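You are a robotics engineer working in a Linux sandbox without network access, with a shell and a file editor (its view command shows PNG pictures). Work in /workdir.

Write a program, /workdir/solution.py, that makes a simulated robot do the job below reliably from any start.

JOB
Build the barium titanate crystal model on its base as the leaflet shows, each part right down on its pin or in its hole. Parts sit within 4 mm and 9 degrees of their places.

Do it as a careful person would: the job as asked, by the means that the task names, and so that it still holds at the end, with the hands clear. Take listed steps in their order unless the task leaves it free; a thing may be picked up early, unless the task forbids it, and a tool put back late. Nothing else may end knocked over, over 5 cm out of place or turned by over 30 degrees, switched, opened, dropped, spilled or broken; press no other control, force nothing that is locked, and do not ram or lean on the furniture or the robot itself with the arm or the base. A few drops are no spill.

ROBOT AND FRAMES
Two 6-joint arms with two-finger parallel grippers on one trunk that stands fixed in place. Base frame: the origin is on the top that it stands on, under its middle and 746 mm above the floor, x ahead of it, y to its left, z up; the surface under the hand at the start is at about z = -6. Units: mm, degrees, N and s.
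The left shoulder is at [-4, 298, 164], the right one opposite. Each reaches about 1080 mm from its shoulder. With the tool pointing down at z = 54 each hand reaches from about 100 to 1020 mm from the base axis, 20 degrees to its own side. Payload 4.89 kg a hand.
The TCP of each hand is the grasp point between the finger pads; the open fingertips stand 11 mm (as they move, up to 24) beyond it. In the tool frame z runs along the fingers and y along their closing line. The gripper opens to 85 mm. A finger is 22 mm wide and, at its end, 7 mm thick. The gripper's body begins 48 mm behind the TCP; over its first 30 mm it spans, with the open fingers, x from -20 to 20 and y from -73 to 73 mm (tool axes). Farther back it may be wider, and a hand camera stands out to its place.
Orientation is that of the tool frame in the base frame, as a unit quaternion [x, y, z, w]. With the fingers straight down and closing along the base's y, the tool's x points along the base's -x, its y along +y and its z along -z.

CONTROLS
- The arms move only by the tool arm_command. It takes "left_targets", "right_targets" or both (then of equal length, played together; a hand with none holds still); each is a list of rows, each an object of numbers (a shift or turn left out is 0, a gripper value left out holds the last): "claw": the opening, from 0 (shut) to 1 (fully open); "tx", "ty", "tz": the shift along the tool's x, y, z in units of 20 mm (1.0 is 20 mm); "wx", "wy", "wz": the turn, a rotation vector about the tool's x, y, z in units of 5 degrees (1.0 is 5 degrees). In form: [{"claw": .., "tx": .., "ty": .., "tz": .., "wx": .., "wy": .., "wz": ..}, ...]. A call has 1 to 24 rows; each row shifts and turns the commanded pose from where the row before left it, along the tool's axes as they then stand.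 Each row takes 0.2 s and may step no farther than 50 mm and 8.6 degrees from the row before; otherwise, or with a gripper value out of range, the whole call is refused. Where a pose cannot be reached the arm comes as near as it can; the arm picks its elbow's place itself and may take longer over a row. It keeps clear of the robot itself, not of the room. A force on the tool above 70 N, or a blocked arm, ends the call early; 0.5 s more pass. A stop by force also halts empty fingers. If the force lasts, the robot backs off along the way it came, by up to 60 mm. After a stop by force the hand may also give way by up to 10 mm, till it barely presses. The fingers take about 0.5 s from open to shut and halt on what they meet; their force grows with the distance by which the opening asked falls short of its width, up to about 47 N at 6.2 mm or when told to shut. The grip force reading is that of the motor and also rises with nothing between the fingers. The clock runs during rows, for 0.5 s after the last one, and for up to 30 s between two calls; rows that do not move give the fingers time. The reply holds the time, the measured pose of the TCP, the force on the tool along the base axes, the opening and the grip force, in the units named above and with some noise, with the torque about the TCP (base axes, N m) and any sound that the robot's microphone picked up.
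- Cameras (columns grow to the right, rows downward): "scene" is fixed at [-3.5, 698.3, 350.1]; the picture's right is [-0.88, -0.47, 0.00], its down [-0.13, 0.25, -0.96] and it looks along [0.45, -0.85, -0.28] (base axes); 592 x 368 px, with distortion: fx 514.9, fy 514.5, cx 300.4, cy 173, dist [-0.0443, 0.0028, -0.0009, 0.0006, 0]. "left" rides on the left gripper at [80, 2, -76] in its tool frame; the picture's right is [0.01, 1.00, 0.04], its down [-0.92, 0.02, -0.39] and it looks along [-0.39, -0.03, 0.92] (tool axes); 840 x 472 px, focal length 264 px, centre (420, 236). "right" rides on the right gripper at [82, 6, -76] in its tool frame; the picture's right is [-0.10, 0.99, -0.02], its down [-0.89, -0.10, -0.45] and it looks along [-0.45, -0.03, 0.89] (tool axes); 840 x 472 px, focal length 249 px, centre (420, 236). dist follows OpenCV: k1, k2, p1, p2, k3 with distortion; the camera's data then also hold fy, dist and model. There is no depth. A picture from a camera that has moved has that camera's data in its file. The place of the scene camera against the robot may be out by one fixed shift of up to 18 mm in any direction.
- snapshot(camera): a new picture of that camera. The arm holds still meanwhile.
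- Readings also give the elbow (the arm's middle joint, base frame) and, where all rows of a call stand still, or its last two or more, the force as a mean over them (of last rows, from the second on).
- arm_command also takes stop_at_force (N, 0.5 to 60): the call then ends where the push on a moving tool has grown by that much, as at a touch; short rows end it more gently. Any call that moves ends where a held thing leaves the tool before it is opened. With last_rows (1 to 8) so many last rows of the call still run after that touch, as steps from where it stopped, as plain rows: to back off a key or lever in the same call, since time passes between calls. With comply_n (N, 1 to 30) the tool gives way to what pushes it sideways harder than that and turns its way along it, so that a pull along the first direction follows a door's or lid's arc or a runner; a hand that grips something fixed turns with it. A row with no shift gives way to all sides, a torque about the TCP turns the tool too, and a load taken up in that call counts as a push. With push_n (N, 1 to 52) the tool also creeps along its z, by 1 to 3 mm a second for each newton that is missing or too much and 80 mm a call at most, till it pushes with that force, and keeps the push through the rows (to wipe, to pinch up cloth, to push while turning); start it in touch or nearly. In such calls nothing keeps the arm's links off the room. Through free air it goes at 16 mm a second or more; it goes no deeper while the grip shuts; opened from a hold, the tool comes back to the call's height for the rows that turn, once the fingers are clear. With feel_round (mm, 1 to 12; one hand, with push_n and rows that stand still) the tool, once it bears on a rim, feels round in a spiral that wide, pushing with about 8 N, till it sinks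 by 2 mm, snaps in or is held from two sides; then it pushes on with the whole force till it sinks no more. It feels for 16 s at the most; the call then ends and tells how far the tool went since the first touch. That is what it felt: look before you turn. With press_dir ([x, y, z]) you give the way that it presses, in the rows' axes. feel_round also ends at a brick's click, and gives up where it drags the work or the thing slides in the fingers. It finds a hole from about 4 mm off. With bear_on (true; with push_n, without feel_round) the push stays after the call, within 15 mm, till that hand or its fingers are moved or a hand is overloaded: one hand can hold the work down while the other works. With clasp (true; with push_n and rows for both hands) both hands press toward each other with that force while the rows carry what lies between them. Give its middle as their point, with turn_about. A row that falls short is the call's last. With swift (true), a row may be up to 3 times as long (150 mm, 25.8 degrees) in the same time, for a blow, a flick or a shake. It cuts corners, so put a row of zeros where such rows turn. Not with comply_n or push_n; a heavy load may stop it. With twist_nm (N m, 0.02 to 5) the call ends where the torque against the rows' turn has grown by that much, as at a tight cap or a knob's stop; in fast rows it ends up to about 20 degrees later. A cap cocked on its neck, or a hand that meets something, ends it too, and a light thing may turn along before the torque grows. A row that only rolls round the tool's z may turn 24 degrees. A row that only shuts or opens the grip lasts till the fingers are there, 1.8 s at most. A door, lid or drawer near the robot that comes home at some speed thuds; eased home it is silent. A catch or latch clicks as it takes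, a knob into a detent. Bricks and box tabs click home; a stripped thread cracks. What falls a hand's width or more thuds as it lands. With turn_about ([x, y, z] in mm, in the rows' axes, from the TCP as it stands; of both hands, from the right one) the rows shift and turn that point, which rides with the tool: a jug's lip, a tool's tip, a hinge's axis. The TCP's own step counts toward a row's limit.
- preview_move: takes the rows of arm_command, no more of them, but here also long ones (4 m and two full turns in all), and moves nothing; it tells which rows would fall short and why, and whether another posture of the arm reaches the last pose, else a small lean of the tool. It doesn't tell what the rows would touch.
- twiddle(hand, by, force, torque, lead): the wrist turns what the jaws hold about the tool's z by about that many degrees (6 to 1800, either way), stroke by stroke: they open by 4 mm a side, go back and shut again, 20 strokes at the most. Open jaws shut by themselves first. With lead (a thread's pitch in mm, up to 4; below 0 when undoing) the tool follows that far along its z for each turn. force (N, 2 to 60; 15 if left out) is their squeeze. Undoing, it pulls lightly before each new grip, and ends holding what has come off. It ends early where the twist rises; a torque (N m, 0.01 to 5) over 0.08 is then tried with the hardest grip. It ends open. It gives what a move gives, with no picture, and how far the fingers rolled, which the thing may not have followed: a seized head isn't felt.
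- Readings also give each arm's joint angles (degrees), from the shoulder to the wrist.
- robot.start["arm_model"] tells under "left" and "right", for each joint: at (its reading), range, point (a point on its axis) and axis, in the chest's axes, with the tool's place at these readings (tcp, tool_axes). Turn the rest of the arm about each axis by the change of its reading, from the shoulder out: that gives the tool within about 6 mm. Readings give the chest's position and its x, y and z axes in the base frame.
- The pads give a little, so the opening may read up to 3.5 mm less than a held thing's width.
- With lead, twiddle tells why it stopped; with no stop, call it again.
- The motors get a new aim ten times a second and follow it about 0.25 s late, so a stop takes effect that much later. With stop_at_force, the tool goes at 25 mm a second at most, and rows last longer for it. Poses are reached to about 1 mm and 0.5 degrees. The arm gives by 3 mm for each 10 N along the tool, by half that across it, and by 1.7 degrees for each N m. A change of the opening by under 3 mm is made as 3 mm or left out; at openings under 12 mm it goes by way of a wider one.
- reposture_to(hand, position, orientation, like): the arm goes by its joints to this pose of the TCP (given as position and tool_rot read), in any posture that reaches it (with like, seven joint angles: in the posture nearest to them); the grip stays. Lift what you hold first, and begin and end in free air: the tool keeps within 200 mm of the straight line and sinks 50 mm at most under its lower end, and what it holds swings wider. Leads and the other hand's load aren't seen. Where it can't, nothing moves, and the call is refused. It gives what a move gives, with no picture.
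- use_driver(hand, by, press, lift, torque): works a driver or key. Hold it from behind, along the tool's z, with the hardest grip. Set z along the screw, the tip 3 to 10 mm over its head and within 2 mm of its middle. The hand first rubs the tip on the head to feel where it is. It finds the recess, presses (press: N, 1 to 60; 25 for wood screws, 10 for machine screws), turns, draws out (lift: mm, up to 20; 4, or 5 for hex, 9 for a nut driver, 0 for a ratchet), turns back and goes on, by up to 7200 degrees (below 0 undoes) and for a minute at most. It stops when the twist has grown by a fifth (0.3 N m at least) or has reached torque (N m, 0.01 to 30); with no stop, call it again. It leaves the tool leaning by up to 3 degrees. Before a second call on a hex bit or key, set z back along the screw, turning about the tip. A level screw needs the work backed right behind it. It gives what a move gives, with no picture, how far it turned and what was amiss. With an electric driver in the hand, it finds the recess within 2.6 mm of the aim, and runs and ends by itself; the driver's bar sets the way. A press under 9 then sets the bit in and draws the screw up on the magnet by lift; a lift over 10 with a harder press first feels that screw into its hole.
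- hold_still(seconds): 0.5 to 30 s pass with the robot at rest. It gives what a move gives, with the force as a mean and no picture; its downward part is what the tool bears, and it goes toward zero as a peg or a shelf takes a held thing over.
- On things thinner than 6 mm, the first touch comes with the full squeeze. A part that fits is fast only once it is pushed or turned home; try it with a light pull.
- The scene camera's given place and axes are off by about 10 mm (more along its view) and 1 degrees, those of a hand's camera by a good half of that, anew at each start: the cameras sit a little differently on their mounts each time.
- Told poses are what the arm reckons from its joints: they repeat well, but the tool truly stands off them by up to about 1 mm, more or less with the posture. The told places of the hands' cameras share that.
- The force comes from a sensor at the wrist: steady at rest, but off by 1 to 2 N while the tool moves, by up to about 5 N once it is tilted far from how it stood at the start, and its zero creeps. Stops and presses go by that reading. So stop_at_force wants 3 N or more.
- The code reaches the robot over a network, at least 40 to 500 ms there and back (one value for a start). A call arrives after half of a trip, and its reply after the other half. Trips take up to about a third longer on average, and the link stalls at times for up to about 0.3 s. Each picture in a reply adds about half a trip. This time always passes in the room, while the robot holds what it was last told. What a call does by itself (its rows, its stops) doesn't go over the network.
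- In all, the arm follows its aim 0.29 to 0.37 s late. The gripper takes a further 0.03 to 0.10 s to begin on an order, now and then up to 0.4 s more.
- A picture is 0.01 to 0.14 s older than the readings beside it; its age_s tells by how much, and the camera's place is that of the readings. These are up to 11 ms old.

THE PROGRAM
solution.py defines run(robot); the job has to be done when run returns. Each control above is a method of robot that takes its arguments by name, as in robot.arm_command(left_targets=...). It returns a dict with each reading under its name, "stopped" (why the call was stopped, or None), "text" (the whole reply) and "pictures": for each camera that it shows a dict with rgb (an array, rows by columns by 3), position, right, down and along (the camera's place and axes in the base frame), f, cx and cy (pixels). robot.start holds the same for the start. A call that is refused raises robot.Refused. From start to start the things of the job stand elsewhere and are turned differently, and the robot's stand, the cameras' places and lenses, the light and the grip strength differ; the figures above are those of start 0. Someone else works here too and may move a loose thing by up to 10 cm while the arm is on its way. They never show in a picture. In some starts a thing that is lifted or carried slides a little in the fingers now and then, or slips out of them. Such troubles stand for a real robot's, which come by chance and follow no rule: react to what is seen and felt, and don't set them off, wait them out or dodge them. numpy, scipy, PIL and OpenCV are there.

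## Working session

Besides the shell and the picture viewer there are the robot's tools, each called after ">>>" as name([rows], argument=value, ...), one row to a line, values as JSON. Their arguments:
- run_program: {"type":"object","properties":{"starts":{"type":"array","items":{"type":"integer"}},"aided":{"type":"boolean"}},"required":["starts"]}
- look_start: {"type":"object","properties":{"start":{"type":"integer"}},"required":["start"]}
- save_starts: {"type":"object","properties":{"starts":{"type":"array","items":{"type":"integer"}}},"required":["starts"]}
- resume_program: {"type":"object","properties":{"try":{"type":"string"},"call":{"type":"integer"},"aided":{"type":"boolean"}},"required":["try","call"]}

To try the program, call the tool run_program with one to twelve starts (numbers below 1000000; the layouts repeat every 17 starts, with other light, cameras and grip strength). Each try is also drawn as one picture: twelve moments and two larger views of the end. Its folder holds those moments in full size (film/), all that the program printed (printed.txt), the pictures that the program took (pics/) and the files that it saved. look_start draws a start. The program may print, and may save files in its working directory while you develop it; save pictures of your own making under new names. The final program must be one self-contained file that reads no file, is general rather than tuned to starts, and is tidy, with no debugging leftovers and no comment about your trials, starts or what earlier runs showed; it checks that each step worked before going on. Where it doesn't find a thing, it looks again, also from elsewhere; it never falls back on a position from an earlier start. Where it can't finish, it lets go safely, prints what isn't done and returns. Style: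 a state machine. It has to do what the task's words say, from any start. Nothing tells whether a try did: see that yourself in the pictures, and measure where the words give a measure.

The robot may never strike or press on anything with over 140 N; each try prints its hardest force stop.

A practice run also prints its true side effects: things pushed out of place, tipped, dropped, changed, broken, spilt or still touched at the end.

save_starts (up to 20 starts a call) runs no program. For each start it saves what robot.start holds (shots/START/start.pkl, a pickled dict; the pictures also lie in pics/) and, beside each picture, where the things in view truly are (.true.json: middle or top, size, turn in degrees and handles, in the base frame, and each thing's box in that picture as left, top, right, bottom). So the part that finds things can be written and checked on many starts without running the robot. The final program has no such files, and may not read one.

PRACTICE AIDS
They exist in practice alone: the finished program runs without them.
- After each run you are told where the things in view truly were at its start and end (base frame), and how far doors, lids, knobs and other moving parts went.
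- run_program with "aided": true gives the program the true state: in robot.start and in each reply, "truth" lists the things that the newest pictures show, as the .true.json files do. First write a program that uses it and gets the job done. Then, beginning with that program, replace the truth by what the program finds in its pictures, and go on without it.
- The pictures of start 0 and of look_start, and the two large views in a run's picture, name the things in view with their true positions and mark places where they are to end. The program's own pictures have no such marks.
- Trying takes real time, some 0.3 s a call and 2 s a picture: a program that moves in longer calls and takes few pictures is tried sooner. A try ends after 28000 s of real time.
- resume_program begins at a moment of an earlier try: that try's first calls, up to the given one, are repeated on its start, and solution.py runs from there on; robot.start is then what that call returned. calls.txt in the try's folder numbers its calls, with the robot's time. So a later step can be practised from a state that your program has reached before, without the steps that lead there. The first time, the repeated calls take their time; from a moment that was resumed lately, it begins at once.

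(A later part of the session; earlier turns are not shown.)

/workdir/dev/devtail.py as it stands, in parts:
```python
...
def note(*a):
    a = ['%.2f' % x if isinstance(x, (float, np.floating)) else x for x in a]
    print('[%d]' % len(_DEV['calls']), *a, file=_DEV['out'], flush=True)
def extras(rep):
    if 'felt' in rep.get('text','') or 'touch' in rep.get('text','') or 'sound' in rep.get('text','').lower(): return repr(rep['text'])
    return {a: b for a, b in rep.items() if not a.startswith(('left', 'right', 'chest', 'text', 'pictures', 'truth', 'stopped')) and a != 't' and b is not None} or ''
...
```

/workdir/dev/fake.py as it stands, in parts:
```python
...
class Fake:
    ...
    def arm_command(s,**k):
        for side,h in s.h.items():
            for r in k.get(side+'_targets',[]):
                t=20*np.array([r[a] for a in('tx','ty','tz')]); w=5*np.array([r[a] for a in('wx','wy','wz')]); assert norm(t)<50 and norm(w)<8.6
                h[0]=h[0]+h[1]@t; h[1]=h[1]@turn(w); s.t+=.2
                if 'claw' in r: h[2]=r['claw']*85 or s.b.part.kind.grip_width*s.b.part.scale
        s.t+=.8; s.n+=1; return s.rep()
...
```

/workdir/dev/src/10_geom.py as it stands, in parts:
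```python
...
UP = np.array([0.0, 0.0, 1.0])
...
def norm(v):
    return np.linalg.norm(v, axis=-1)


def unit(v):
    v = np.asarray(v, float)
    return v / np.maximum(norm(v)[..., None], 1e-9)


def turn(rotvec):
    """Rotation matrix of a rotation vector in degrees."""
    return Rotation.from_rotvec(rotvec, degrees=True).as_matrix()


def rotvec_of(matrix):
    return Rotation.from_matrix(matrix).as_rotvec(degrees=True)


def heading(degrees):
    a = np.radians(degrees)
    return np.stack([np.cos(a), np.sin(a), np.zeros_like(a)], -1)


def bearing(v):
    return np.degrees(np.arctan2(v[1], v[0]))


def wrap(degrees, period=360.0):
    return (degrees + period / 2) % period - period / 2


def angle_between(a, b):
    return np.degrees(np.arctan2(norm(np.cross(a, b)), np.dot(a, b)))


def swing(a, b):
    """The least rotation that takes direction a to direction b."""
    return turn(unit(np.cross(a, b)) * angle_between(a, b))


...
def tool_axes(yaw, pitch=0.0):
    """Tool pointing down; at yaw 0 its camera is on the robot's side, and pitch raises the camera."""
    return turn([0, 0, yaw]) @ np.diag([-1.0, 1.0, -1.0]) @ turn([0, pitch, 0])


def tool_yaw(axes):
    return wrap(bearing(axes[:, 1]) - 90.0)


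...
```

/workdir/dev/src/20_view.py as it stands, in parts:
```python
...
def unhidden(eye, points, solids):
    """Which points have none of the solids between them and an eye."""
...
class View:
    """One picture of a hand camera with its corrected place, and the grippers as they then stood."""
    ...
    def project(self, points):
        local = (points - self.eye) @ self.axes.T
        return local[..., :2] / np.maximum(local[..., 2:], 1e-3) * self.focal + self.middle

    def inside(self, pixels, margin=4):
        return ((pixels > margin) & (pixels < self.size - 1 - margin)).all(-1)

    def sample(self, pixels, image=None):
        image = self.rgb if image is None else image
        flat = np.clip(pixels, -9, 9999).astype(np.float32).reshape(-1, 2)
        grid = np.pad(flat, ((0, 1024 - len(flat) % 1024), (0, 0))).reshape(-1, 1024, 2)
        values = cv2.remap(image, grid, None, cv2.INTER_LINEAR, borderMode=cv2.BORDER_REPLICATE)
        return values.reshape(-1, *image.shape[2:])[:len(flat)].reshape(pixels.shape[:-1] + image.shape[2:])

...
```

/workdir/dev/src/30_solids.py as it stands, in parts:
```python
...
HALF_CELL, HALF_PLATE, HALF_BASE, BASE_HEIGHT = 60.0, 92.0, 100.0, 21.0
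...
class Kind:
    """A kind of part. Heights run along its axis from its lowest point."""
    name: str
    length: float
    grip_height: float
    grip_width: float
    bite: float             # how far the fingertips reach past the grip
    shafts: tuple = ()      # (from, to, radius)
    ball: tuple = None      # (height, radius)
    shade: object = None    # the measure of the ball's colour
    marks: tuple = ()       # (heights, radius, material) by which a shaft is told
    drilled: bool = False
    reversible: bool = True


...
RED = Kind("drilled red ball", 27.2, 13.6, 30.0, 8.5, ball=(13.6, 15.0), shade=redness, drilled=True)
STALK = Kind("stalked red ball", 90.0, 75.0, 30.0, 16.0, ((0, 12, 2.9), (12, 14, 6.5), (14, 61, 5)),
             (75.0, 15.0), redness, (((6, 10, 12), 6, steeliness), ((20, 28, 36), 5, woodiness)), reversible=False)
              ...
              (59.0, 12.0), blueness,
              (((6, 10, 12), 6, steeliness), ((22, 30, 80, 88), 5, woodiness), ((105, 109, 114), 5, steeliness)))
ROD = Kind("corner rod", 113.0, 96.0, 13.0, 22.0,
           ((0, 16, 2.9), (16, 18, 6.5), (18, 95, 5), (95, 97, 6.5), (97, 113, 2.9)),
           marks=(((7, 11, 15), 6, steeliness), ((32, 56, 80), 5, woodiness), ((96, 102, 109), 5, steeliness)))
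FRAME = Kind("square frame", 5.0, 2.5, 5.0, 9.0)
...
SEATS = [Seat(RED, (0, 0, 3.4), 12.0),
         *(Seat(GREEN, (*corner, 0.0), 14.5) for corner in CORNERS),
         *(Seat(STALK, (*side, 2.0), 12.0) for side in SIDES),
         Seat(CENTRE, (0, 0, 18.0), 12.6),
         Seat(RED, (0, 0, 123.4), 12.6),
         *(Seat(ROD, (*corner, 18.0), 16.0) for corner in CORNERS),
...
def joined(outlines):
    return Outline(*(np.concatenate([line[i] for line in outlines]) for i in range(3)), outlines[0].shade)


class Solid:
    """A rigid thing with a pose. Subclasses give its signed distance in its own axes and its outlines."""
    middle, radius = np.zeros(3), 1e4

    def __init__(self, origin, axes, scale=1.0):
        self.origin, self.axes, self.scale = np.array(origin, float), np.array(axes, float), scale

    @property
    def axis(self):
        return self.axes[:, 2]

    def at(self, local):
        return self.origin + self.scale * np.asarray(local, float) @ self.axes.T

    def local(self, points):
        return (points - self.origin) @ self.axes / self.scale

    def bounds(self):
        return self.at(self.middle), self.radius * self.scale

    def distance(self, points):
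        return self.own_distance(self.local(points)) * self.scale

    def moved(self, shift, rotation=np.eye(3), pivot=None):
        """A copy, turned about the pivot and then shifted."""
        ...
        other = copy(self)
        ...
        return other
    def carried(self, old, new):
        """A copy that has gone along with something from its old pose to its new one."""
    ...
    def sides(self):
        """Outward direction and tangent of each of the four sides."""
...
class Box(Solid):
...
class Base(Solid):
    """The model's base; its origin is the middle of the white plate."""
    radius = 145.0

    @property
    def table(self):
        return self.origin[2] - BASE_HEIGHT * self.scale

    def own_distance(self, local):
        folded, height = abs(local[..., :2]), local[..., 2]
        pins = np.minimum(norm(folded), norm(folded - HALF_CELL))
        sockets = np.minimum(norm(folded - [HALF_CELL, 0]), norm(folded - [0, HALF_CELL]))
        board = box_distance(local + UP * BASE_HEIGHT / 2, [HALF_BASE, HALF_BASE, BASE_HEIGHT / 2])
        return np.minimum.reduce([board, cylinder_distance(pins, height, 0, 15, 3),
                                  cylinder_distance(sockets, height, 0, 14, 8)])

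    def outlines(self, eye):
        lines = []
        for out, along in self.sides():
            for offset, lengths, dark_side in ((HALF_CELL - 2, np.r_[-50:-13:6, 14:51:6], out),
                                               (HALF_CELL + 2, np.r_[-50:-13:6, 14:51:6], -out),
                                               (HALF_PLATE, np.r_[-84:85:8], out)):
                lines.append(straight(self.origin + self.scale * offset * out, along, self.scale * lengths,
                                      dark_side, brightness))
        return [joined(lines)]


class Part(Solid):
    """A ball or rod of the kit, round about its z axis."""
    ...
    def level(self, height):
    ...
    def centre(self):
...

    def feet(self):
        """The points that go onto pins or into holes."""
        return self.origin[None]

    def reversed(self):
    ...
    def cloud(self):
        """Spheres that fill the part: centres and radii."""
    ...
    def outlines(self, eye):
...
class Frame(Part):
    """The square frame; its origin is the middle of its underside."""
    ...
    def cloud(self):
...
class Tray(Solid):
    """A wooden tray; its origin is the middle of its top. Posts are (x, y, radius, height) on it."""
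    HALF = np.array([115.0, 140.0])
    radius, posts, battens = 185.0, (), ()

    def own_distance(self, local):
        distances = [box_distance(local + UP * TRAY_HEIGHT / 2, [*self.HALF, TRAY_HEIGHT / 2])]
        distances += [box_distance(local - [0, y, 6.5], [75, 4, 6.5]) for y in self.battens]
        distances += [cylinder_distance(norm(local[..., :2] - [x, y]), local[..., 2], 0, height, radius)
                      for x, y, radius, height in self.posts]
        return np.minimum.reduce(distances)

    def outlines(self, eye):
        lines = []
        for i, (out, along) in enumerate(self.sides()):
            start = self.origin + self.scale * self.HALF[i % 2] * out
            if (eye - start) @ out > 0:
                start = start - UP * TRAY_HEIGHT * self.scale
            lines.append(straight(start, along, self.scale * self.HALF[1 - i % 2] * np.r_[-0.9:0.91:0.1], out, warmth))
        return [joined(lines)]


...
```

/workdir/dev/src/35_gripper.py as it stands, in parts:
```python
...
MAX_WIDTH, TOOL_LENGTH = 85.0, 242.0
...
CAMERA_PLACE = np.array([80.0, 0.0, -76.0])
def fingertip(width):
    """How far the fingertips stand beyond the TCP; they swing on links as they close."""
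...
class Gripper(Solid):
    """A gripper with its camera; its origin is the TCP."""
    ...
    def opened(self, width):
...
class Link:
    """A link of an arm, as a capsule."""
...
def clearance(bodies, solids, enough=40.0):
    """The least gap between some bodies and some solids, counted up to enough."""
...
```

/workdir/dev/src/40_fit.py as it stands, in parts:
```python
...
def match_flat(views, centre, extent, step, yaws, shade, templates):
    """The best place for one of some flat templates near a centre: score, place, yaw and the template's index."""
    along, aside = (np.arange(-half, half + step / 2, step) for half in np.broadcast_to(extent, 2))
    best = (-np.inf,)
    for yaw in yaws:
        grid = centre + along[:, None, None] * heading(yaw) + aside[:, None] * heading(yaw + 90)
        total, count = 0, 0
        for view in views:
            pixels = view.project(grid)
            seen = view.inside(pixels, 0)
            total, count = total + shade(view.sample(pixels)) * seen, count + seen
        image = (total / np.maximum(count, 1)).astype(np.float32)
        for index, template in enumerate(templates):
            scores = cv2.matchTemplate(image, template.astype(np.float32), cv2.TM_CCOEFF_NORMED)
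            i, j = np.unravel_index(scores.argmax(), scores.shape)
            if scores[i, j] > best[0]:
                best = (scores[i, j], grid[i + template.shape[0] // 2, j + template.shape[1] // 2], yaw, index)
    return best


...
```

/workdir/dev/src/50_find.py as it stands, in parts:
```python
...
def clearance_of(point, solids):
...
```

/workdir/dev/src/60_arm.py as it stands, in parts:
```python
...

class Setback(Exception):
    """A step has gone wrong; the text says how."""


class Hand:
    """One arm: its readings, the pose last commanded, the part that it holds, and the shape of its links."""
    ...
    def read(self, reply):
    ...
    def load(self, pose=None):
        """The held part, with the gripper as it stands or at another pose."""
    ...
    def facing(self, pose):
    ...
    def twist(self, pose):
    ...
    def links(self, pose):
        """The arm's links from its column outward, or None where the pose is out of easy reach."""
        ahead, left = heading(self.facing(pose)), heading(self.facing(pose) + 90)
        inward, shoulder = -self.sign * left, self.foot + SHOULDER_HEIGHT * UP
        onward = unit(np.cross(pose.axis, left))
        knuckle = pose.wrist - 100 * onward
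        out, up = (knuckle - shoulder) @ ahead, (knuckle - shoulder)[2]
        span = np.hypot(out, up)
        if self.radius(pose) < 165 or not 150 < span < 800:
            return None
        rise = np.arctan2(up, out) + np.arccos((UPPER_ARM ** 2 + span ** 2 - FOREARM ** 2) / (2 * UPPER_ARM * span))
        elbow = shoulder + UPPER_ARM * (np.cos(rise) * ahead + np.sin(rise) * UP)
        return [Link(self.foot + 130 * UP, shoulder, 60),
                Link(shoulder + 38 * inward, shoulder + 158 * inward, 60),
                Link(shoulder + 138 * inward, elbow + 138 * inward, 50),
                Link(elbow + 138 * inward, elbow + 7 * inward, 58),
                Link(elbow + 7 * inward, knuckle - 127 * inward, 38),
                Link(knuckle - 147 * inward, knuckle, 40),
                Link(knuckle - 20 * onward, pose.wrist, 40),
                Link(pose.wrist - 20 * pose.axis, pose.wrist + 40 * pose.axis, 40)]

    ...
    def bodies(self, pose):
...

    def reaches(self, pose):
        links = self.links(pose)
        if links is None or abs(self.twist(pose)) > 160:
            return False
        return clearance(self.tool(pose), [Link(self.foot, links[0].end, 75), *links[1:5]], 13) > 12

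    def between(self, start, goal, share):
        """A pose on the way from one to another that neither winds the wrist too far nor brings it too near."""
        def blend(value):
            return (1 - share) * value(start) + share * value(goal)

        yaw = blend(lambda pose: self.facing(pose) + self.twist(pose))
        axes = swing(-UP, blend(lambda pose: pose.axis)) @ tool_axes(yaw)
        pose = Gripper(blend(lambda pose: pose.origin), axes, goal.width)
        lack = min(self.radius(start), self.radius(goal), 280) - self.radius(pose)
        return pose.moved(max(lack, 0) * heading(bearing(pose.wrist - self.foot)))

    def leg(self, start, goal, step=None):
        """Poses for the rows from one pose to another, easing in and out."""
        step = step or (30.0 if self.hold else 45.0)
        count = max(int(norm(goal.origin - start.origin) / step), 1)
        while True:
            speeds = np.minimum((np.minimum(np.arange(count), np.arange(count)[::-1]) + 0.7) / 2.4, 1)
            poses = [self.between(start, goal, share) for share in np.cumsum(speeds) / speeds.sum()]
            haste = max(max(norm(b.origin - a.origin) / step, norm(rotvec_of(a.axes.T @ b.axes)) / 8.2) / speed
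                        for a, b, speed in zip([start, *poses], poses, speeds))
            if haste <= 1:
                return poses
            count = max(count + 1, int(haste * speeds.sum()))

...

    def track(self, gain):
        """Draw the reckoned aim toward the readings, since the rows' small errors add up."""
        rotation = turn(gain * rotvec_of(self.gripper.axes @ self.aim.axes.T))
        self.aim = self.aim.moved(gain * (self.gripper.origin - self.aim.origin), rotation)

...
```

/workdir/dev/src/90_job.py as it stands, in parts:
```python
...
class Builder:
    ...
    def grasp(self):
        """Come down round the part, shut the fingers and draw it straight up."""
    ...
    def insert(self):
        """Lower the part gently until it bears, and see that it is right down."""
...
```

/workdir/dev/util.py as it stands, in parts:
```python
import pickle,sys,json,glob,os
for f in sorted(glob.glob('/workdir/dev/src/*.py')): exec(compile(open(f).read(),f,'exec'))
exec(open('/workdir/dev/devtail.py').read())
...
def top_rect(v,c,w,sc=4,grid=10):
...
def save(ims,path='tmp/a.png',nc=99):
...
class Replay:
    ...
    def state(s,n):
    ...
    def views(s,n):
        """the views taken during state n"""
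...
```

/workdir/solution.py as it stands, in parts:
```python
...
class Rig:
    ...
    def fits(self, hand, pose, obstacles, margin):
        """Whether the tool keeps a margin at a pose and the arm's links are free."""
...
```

View /workdir/tmp/a.png

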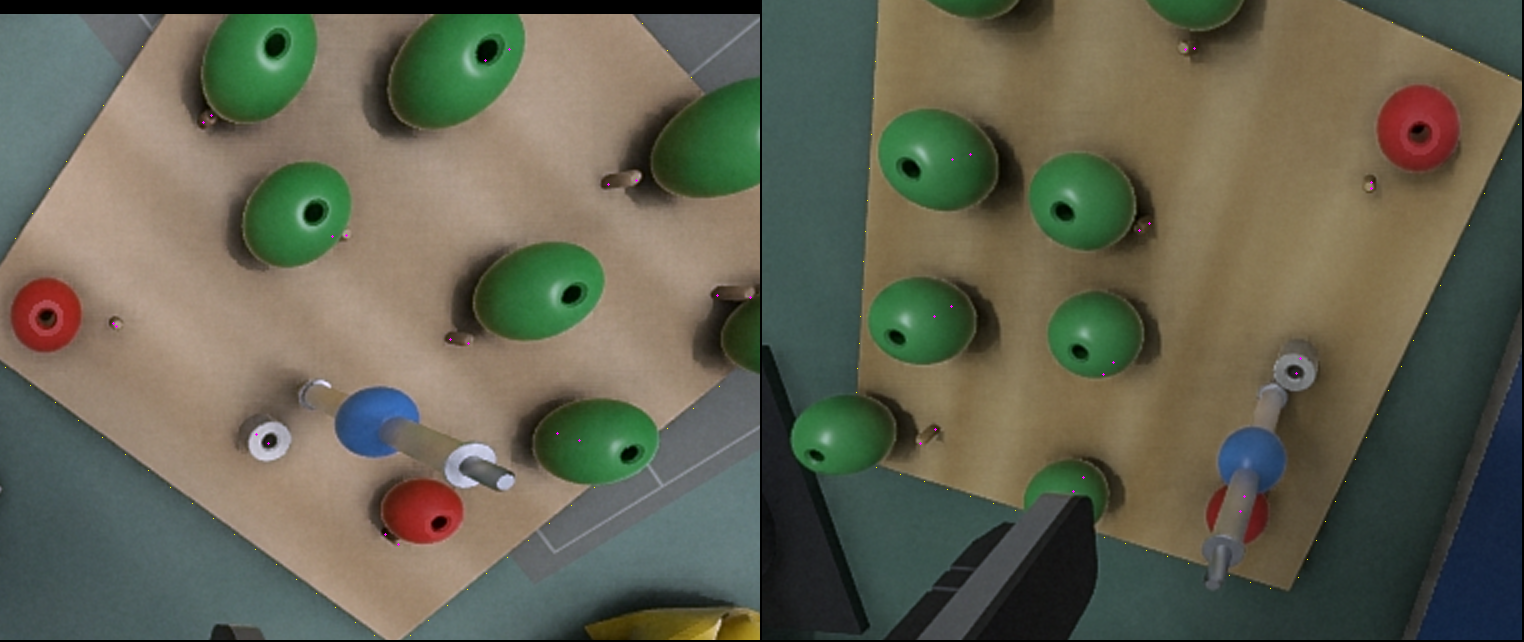

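```bash
cd /workdir && cat > dev/t20.py <<'E'
exec(open('dev/util.py').read())
def wall(view,ground,side,lo,hi,st):
    ranges, edges = np.arange(400, 800, 2.0), []
    for yaw in np.arange(side - 12, side + 12.1,st):
        pixels = view.project(ground + ranges[:, None, None] * heading(yaw) + np.arange(lo,hi, 5)[:, None] * heading(yaw - side))
        rgb = view.sample(pixels)
        mat = np.where(view.inside(pixels), (rgb[..., 1] - rgb[..., 0]) / (rgb[..., 1] + 12), 0.1)
        fall = -gaussian_filter1d(mat.clip(0, 0.2).mean(1), 2, order=1)
        edges.append((fall.max(), ranges[fall.argmax()], yaw))
    return max(edges)
ims=[]
for f in sorted(glob.glob('runs/008*'))+['runs/007_start5']:
    R=Replay(f); vs=R.views(0); b=R.state(1); h=b.rig.hands[1]; g=np.r_[b.scene.base.origin[:2],b.scene.base.table]; v=vs[1]
    for a in ((-150,100,1),(-200,200,.5)):
        fall,d,yaw=wall(v,g,-90,*a); W=Box(g+(d+200)*heading(yaw),turn(yaw*UP),[200,2000,1500]); C=[];Fr=[]
        for n,k,r in R.calls:
            if 'right_targets' in k:
                h.read(r); L=h.links(h.gripper)
                if L: (C if 'leant' in r['text'] and r['stopped'] else Fr if 'leant' not in r['text'] else []).append(clearance(L,[W],200))
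        print(f[5:],'%.3f'%fall,d,yaw,'col gap %.0f'%W.distance(h.foot),'blocked',np.round(C),'free min %.0f'%min(Fr))
    im=top_rect(v,g+[0,-450,0],330,sc=.55,grid=100); ims.append(im)
save(ims,nc=4)
E
python dev/t20.py
```

```text
008_start0 0.021 558.0 -89.0 col gap 228 blocked [] free min 36
008_start0 0.020 558.0 -88.5 col gap 230 blocked [] free min 35
008_start12 0.023 546.0 -89.0 col gap 229 blocked [] free min 27
008_start12 0.023 546.0 -88.5 col gap 231 blocked [] free min 29
008_start14 0.030 552.0 -90.0 col gap 119 blocked [-18.] free min -9
008_start14 0.028 554.0 -90.5 col gap 118 blocked [-20.] free min -9
008_start2 0.022 544.0 -86.0 col gap 169 blocked [] free min 2
008_start2 0.019 544.0 -86.0 col gap 169 blocked [] free min 2
008_start3 0.027 558.0 -90.0 col gap 119 blocked [] free min -24
008_start3 0.024 558.0 -89.5 col gap 121 blocked [] free min -19
008_start7 0.022 530.0 -88.0 col gap 111 blocked [-19.  -4. -17. -18. -18.] free min -9
008_start7 0.022 530.0 -88.5 col gap 108 blocked [-24.  -5. -21. -22. -22.] free min -14
007_start5 0.027 560.0 -84.0 col gap 202 blocked [] free min 57
007_start5 0.026 560.0 -84.5 col gap 200 blocked [] free min 58
```

View /workdir/tmp/a.png

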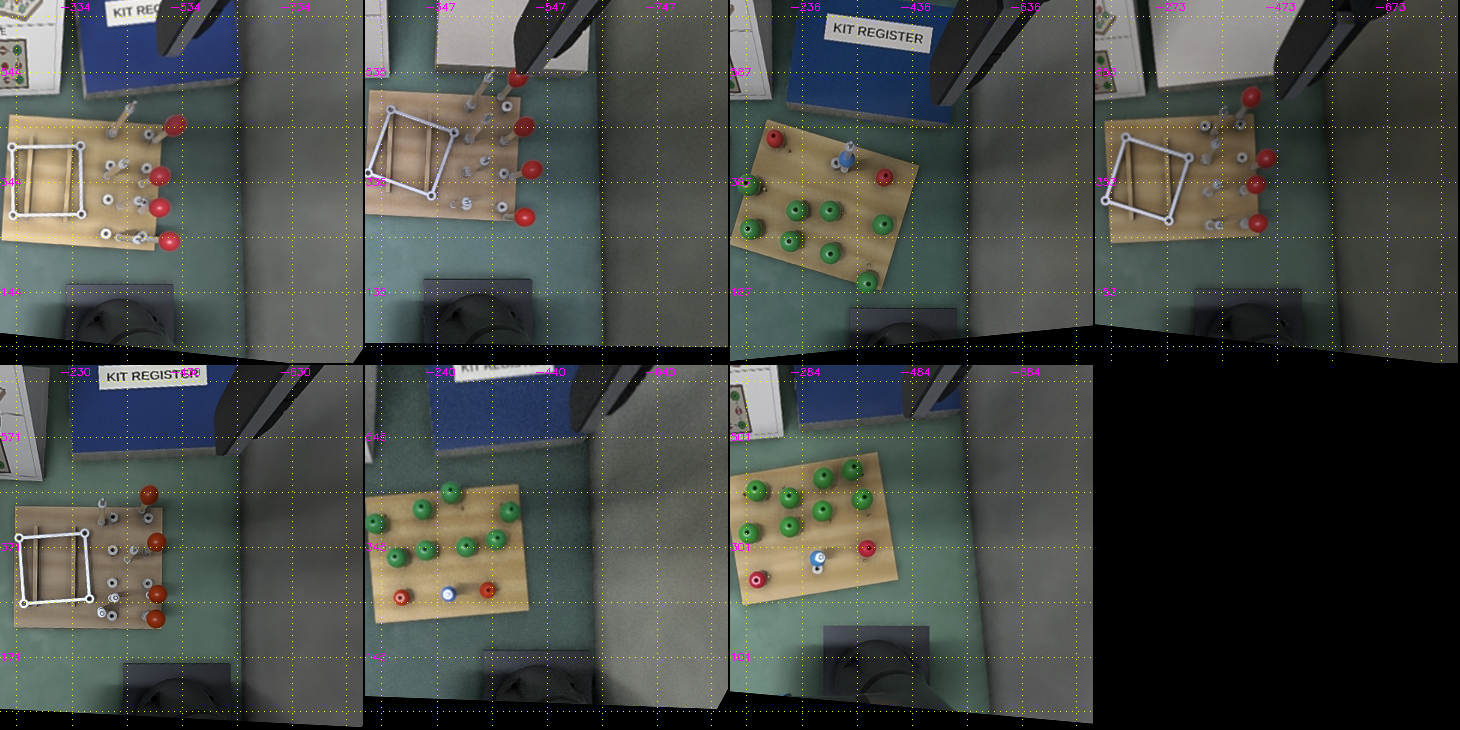

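```bash
cd /workdir && cp -r dev/src tmp/src_008 && python - <<'E'
def sub(p,*pairs):
    s=open('dev/src/'+p).read()
    for a,b in pairs:
        assert s.count(a)==1,(p,a,s.count(a)); s=s.replace(a,b)
    open('dev/src/'+p,'w').write(s)
open('dev/ed.py','w').write('''def sub(p,*pairs):
    s=open('/workdir/dev/src/'+p).read()
    for a,b in pairs:
        assert s.count(a)==1,(p,a,s.count(a)); s=s.replace(a,b)
    open('/workdir/dev/src/'+p,'w').write(s)
def between(p,a,b,new):
    s=open('/workdir/dev/src/'+p).read(); i=s.index(a); j=s.index(b,i) if b else len(s)
    open('/workdir/dev/src/'+p,'w').write(s[:i]+new+s[j:])
''')
exec(open('dev/ed.py').read())
sub('30_solids.py',("HALF = np.array([115.0, 140.0])","HALF = np.array([114.1, 139.0])"),
 ("""    radius = 145.0

    @property
    def table""","""    HALF, radius = np.full(2, HALF_BASE), 145.0

    @property
    def table"""),
 ("90.0, 75.0, 30.0, 16.0,","90.0, 75.0, 30.0, 14.0,"),
 ("    drilled: bool = False\n","    flank: float = None     # where its bare shaft is gripped when it lies\n    drilled: bool = False\n"),
 ("((105, 109, 114), 5, steeliness)))","((105, 109, 114), 5, steeliness)), flank=86.0)"),
 ("((96, 102, 109), 5, steeliness)))","((96, 102, 109), 5, steeliness)), flank=76.0)"),
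 ("""    def feet(self):
        \"\"\"The points""","""    @property
    def stands(self):
        return self.tilt < 10

    def feet(self):
        \"\"\"The points"""))
sub('40_fit.py',("""        image = (total / np.maximum(count, 1)).astype(np.float32)
""","""        image = (total / np.maximum(count, 1)).astype(np.float32)
        image[::2, ::2] += 0.05 * image.max()  # a faint pattern, so that blank areas match nothing
"""))
sub('60_arm.py',("""class Setback(Exception):""","""MAST = Link(np.array([10.0, 0.0, 50.0]), np.array([-155.0, 0.0, 810.0]), 42)


class Setback(Exception):"""),("knuckle - 147 * inward","knuckle - 157 * inward"))
between('60_arm.py',"    def reaches(self","    def between(",'''    def fits(self, pose, obstacles, margin, spare=0.0):
        """Whether the arm can take a pose with its links free and the tool a margin away from the obstacles."""
        links = self.links(pose)
        if links is None or abs(self.twist(pose)) > 160 - spare or not clear(links, [MAST, *obstacles], spare):
            return False
        tool, trunk = self.tool(pose), [Link(self.foot, links[0].end, 75), *links[1:5], MAST]
        return clear(tool, trunk, 12 + spare) and clear(tool, obstacles, margin + spare)

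''')
between('60_arm.py',"        while True:\n","    def track(",'''        while count < 200:
            speeds = np.minimum((np.minimum(np.arange(count), np.arange(count)[::-1]) + 0.7) / 2.4, 1)
            poses = [self.between(start, goal, share) for share in np.cumsum(speeds) / speeds.sum()]
            haste = max(max(norm(b.origin - a.origin) / step, norm(rotvec_of(a.axes.T @ b.axes)) / 8.2) / speed
                        for a, b, speed in zip([start, *poses], poses, speeds))
            if haste <= 1:
                return poses if haste > 0.001 else []
            count = max(count + 1, int(haste * speeds.sum()))
        raise Setback(f"the {self.side} arm has no smooth way")

    def rows(self, poses):
        """The robot's argument that leads the commanded pose through some poses."""
        rows = []
        for last, pose in zip([self.aim, *poses], poses):
            steps = np.r_[(pose.origin - last.origin) @ last.axes / 20, rotvec_of(last.axes.T @ pose.axes) / 5]
            rows.append(dict(zip(("tx", "ty", "tz", "wx", "wy", "wz"), steps.tolist())))
            if pose.width != last.width:
                rows[-1]["claw"] = pose.width / MAX_WIDTH
        return {self.side + "_targets": rows}

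    def can_follow(self, poses):
        sample = poses[::-(len(poses) // 24 + 1)][::-1]
        text = self.robot.preview_move(**self.rows(sample))["text"]
        note("preview", text[:200], poses[-1].origin) if "fall short" in text else 0
        return "fall short" not in text

    def follow(self, poses, **options):
        """Play poses as rows. False if the tool was stopped on the way."""
        for first in range(0, len(poses), 24):
            chunk = poses[first:first + 24]
            reply = self.robot.arm_command(**self.rows(chunk), **options)
            self.read(reply)
            self.aim = chunk[-1]
            note(self.side, len(chunk), "t", reply["t"], self.aim.origin, "err", self.gripper.origin - self.aim.origin, rotvec_of(self.gripper.axes @ self.aim.axes.T), "F", self.force, "w", self.gripper.width, reply["stopped"], extras(reply))
            if reply["stopped"] is not None or norm(self.gripper.origin - self.aim.origin) > 6:
                self.track(1.0)
                return False
            self.track(0.3 if norm(self.force) < 3 else 0.1)
        return True

''')
open('dev/src/35_gripper.py','a').write('''def clear(bodies, solids, gap):
    return clearance(bodies, solids, gap + 1) > gap


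''')
E
cat > dev/src/70_rig.py <<'E'
# ---------------------------------------------------------------- both arms in the scene

class Scene:
    """What is known of the workplace."""

    def __init__(self):
        self.base = None
        self.room, self.trays, self.unseen, self.loose, self.placed = [], [], [], [], {}

    def things(self, *apart):
        """The kit's pieces, apart from some."""
        things = [self.base, *self.trays, *self.loose, *self.placed.values()]
        return [thing for thing in things if thing is not None and thing not in apart]

    def obstacles(self, *apart):
        return [*self.things(*apart), *self.room, *self.unseen]

    def ground(self, points):
        """The points of the table, the trays or the base that lie under some points."""
        under = np.array(points, float)
        under[..., 2] = self.base.table
        for board in [*self.trays, self.base]:
            over = (abs(board.local(under)[..., :2]) < board.HALF).all(-1)
            under[..., 2] = np.where(over, board.origin[2], under[..., 2])
        return under

    def next_seat(self):
        return next((seat for seat in SEATS if seat not in self.placed), None)

    def seated(self, seat):
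        """A part as it is to sit in a seat."""
        pose = self.base.at(seat.place), self.base.axes, self.base.scale
        return Frame(*pose) if seat.kind is FRAME else Part(seat.kind, *pose)

    def sits(self, part, seat):
        """Whether a part is right down in a seat."""
        away = part.centre - self.seated(seat).centre
        note("offset", away, part.tilt) if norm(away) < 20 else 0
        return (part.kind is seat.kind and norm(away[:2]) < 3.2 and abs(away[2]) < 2.8
                and part.tilt < (2 if seat.kind is FRAME else 8))

    def move_base(self, base):
        self.placed = {seat: part.carried(self.base, base) for seat, part in self.placed.items()}
        self.base = base


def camera_pose(eye, target, yaw, width):
    """A gripper with its camera at the eye, leaning no more than is needed to have the target well in view."""
    x, y, z = tool_axes(yaw).T @ unit(target - eye)
    pitch = np.degrees(np.arctan2(x, np.hypot(y, z))) + 7
    roll = -np.degrees(np.arctan2(y, z))
    axes = tool_axes(yaw) @ turn([roll - np.clip(roll, -30, 30), 0, 0]) @ turn([0, pitch - np.clip(pitch, -12, 0), 0])
    return Gripper(eye - axes @ CAMERA_PLACE, axes, width)


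class Rig:
    """Moves the two arms about without touching the scene or each other, and takes pictures."""
    MARGIN, SPARE, ARM_MARGIN = 15.0, 3.0, 25.0

    def __init__(self, robot, scene):
        self.robot, self.scene = robot, scene
        self.hands = [Hand(robot, "left"), Hand(robot, "right")]
        self.random, self.variety = np.random.default_rng(0), 0.0

    def other(self, hand):
        return self.hands[hand is self.hands[0]]

    def nearest(self, point):
        return self.hands[int(point[1] < self.scene.base.origin[1] - 1)]

    def picture(self, hand):
        picture = self.robot.snapshot(camera=hand.side)["pictures"][hand.side]
        return View(picture, hand.mount, [each.gripper for each in self.hands])

    def cheapest(self, options, extra_cost=lambda option: 0):
        """Pairs of cost and option give the options in the order of their whole cost.

        The extra cost is worked out only as needed, and None rules an option out.
        The variety shuffles the order a little, so that a second attempt differs from the first."""
        queue = [(cost + self.variety * self.random.random(), False, index) for index, (cost, _) in enumerate(options)]
        heapq.heapify(queue)
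        while queue:
            cost, whole, index = heapq.heappop(queue)
            if whole:
                yield options[index][1]
            elif (extra := extra_cost(options[index][1])) is not None:
                heapq.heappush(queue, (cost + extra, True, index))

    def route(self, hand, goal, then=()):
        """Poses that lead up, across as low as is safe, and down to a goal; None if there is no way."""
        obstacles, start, wide = self.scene.obstacles(), hand.aim, max(hand.aim.width, goal.width)
        if not hand.fits(goal, obstacles, 0, self.SPARE):
            return None

        def free(poses):
            return all(hand.fits(pose.opened(wide), obstacles, self.MARGIN) for pose in poses)

        heights = max(start.origin[2], goal.origin[2]) + np.array([0, 25, 50, 80, 110, 150, 200, 270])
        levels = [[pose.moved((height - pose.origin[2]) * UP) for pose in (start, goal)] for height in heights]
        for detour, (first, last) in product((False, True), filter(free, [[start, goal], *levels])):
            stops = [first, last]
            if detour:
                middle = hand.between(first, last, 0.5)
                stops.insert(1, middle.moved((hand.foot + [340, -170 * hand.sign, 0] - middle.wrist) * [1, 1, 0]))
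            crossing = [pose for a, b in zip(stops, stops[1:]) for pose in hand.leg(a, b)]
            if free(crossing):
                descent = hand.leg(last, goal)
                route = [*hand.leg(start, first), *crossing, *descent] or [goal]
                if all(hand.fits(pose, obstacles, 1.5) for pose in descent) and hand.can_follow([*route, *then]):
                    return route
        return None

    def apart(self, hand, poses, bodies):
        return all(clear(hand.bodies(pose), bodies, self.ARM_MARGIN) for pose in poses)

    def step_aside(self, hand, goal):
        """Go to a goal if there is a way past the other arm as it stands."""
        other, route = self.other(hand), self.route(hand, goal)
        if route is None or not self.apart(hand, route[2:], other.bodies(other.aim)):
            return False
        self.drive(hand, route)
        return True

    def make_way(self, hand, poses):
        """Take the other arm out of the way of some poses of a hand. False if that can't be done."""
        other = self.other(hand)
        if self.apart(hand, poses, other.bodies(other.aim)):
            return True
        places = [other.foot + reach * heading(other.sign * angle) + height * UP for reach in (340, 430, 530)
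                  for angle in (-40, -25, -10, 5, 25) for height in (220, 330, 460)]
        places.sort(key=lambda place: norm(place - other.aim.origin))
        rests = (Gripper(place, tool_axes(0), other.aim.width) for place in places)
        return any(self.apart(hand, poses[::-1], other.bodies(rest)) and self.step_aside(other, rest) for rest in rests)

    def drive(self, hand, route):
        if not hand.follow(route):
            raise Setback(f"the {hand.side} arm was stopped on its way")

    def try_move(self, hand, goal, then=()):
        """Go to a goal if there is a way, with the other arm also clear of the poses that are to follow."""
        route = self.route(hand, goal, then)
        if route is None or not self.make_way(hand, [*route[2:], goal, *then]):
            return False
        self.drive(hand, route)
        return True

    def effort(self, hand, pose):
        """About how many rows it takes to get to a pose."""
        return max(norm(pose.origin - hand.aim.origin) / 45, abs(hand.twist(pose) - hand.twist(hand.aim)) / 8)

    def look_around(self, centre, spin=0.0):
        """Views of a place from four sides, or from as near to these as a hand gets."""
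        hand, views = self.nearest(centre), []
        for side in spin + hand.sign * np.array([-50, -130, 130, 50]):
            options = []
            for out, height, shift in product((150, 90, 30, -60), (250, 310), (0, -25, 25, -55, 55)):
                eye = centre + out * heading(side + shift) + height * UP
                for yaw in range(-90, 91, 45) if all(norm(eye - view.eye) > 70 for view in views) else ():
                    pose = camera_pose(eye, centre, yaw, MAX_WIDTH)
                    lean = angle_between(pose.axis, -UP)
                    options.append((self.effort(hand, pose) + (height - out + 2 * abs(shift) + lean) / 4, pose))
            if any(self.try_move(hand, pose) for pose in self.cheapest(options) if self.roomy(hand, pose)):
                views.append(self.picture(hand))
        return views

    def roomy(self, hand, pose):
        return hand.fits(pose, self.scene.obstacles(), self.MARGIN, self.SPARE)

    def watch(self, hand, part):
        """A view of a part from the other hand's camera, across the line of sight of this hand's own."""
        other, scene = self.other(hand), self.scene
        screens, target = [*scene.things(part), part, hand.gripper], (2 * part.centre + scene.base.origin) / 3
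        sight = unit(hand.gripper.at(CAMERA_PLACE) - part.origin)

        def dimness(eye):
            shown = unhidden(eye, joined(part.outlines(eye)).points, screens).mean()
            sine = norm(np.cross(sight, unit(eye - part.origin)))
            return norm(eye - part.centre) / max(sine, 0.01) / max(shown, 0.01) ** 0.5 / 3

        eye = other.aim.at(CAMERA_PLACE)
        ideal = camera_pose(eye, target, other.facing(other.aim) + other.twist(other.aim), 0)
        stay = angle_between(ideal.axis, other.aim.axis) < 16 and not self.variety
        options = [(dimness(eye) - 40, other.aim)] if stay else []
        for angle, out, height in product(range(-100, 101, 25), (190, 250, 330), (150, 200, 250, 320)):
            eye = np.r_[part.centre[:2], scene.base.origin[2] + height] + out * heading(other.sign * 100 + angle)
            cost = dimness(eye)
            for yaw in (-45, 0, 45):
                pose = camera_pose(eye, target, yaw, 20)
                options.append((cost + self.effort(other, pose) + angle_between(pose.axis, -UP) / 3, pose))
        strokes = [hand.aim.moved(height * UP) for height in (-40, 0, 50)]
        for pose in self.cheapest(options):
            if pose is other.aim or (self.roomy(other, pose) and self.apart(hand, strokes, other.bodies(pose))
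                                     and self.step_aside(other, pose)):
                return self.picture(other)
        raise Setback("there is no place to watch from")


E
cat > dev/src/80_grasp.py <<'E'
# ---------------------------------------------------------------- planning grasps

Grasp = namedtuple("Grasp", "hand part pose width shallow")
HOVER, LET_GO, LEAST_GAP, GOOD_GAP = 55.0, 16.0, 2.0, 8.0


def crowding(gap):
    """The cost of a narrow gap, in rows of travel."""
    return 1.5 * max(GOOD_GAP - gap, 0) ** 2


def head_up(part, pose):
    """The part, with that end counted as its top which points toward a gripper, if both ends are alike."""
    return part.reversed() if part.kind.reversible and part.axis @ pose.axes @ [-0.1, 0, 1] > 0 else part


def holds(part):
    """Where a part can be gripped: the point, the tool's yaw, the width there and the bite."""
    kind, scale = part.kind, part.scale
    if kind is FRAME:
        return [(part.centre + HALF_CELL * scale * out, bearing(out) + side, kind.grip_width * scale, kind.bite)
                for out, _ in part.sides() for side in (90, -90)]
    if kind.flank and not part.stands:
        return [(end.level(kind.flank), bearing(end.axis) + 180, 10.0 * scale, 11.0) for end in (part, part.reversed())]
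    first = 0 if part.stands else bearing(part.axis)
    return [(part.level(kind.grip_height), first + yaw, kind.grip_width * scale, kind.bite) for yaw in range(0, 360, 15)]


def grasp_options(rig, part):
    """Ways to put open fingers round a part, each with the cost of its awkwardness."""
    pitches = (0, 15, -15, 30, -30, 45) if part.stands else (0, 15, -15, 30, -30, 45, 55, 63)
    for (point, yaw, width, bite), pitch in product(holds(part), pitches):
        axes, headroom = tool_axes(yaw, pitch), (point - rig.scene.ground(point))[2] - LEAST_GAP - 0.2
        full = bite * -axes[2, 2] + 11 * abs(axes[2, 0])
        for gap, less in product((8.0, 4.5), (0.0, 3.0, 6.0) if part.kind.drilled else (0.0,)):
            depth = min(full - less, headroom)
            pose = Gripper(point - (fingertip(width) - bite) * axes[:, 2] + (full - depth) * UP, axes, width + 2 * gap)
            slant = angle_between(head_up(part, pose).axis, -pose.axis)
            cost = abs(pitch) / 3 + slant * 2 / 3 + abs(wrap(yaw)) / 12 + 4 * (8 - gap) + 3 * (full - depth)
            for hand in rig.hands:
                far = 0 if hand is rig.nearest(point) else 45
                yield cost + far, Grasp(hand, part, pose, width, headroom < 7)


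def stroke_cost(hand, pose, shut_width, obstacles):
    """The cost of crowding where fingers come down, shut or open, and go up again; None if they would touch."""
    poses = [pose, pose.opened(shut_width)]
    if hand.links(pose) is None or not clear(poses, obstacles, LEAST_GAP):
        return None
    ends = [pose, pose.moved(max(150 - pose.origin[2] / 3, HOVER) * UP)]
    if not all(hand.fits(end, [], 0, Rig.SPARE) for end in ends):
        return None
    links = clearance([link for end in ends for link in hand.links(end)], obstacles, GOOD_GAP)
    raised = [each.moved(height * UP) for each in poses for height in (6, 30)]
    gap = clearance(raised, obstacles, GOOD_GAP)
    return crowding(gap) + crowding(links) if links > Rig.SPARE and gap > LEAST_GAP else None


def grasps(rig, parts):
    """Ways to take one of some parts, the best first."""
    def extra_cost(grasp):
        hand, part, pose = grasp[:3]
        if hand.links(pose) is None or not clear(hand.bodies(pose), [part], LEAST_GAP):
            return None
        return stroke_cost(hand, pose, grasp.width, rig.scene.obstacles(part))

    return rig.cheapest([option for part in parts for option in grasp_options(rig, part)], extra_cost)


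def seating_pose(part, pose, goal, spin=0.0):
    """Where a gripper that holds a part has to be to have it upright at a goal, turned about the vertical by spin."""
    part = head_up(part, pose)
    rotation = turn(spin * UP) @ swing(part.axis, UP)
    if part.kind is FRAME:
        rotation = turn(wrap(bearing(goal.axes[:, 0]) - bearing(rotation @ part.axes[:, 0]), 90) * UP) @ rotation
    return pose.moved(goal.origin - part.origin, rotation, part.origin).opened(0)


def seatings(rig, hand, part, pose, goal):
    """The poses in which a gripper can leave a part upright at a goal, the best first."""
    ends = [seating_pose(part, pose, goal, spin) for spin in range(0, 360, 90 if goal.kind is FRAME else 15)]
    options = [(abs(hand.twist(end) - hand.twist(pose)) / 30 + abs(tool_yaw(end.axes)) / 10, end) for end in ends]
    obstacles = rig.scene.obstacles(part)
    return rig.cheapest(options, lambda end: stroke_cost(hand, end.opened(pose.width + LET_GO), pose.width, obstacles))


def restings(rig, hand):
    """Poses in which the held part can be left on a tray, with how far it slides into a holder there.

    Those that leave it upright come first, then those that leave it as it is held."""
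    scene, part = rig.scene, hand.load()
    spots = [(tray, tray.at([x, y, 0])) for tray in scene.trays for x in range(-84, 85, 14) for y in range(-105, 106, 14)]

    def room(tray, spot):
        around = min(clearance_of(spot + 15 * UP, scene.obstacles(tray)[:1] + scene.loose), 90)
        posts = min([norm(spot - tray.at([x, y, 0])) - radius for x, y, radius, _ in tray.posts]
                    + [abs(tray.local(spot)[1] - y) for y in tray.battens] + [40])
        return around + 2 * posts - norm(spot - part.centre) / 10

    spots = [spot for tray, spot in sorted(spots, key=lambda each: -room(*each))[:60:4]]
    if part.kind.shafts:
        entry = part.kind.shafts[0][1]
        places = [tray.at([x, y, max(height - entry, 0)]) for tray in scene.trays
                  for x, y, radius, height in tray.posts if radius > 5]
        places.sort(key=lambda place: norm(place - part.centre) / 10 - min(clearance_of(place, scene.loose), 90))
    else:
        entry, places = 0.0, spots
    for place in places:
        goal = part.moved(place - part.origin, swing(part.axis, UP))
        if clear([goal], scene.loose, 10) and clear([goal.moved(20 * UP)], scene.things(), 1):
            yield from ((pose, entry) for pose in islice(seatings(rig, hand, part, hand.gripper, goal), 3))
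    lowest = min((points[:, 2] - radii).min() for points, radii in (body.cloud() for body in hand.tool(hand.aim)))
    for spot, lift in product(spots, (1, 16)):
        pose = hand.aim.moved(spot - np.r_[part.centre[:2], lowest - lift])
        if clear(hand.tool(pose), scene.things(), 0):
            yield pose, 0.0


E
```

```text
(no output)
```

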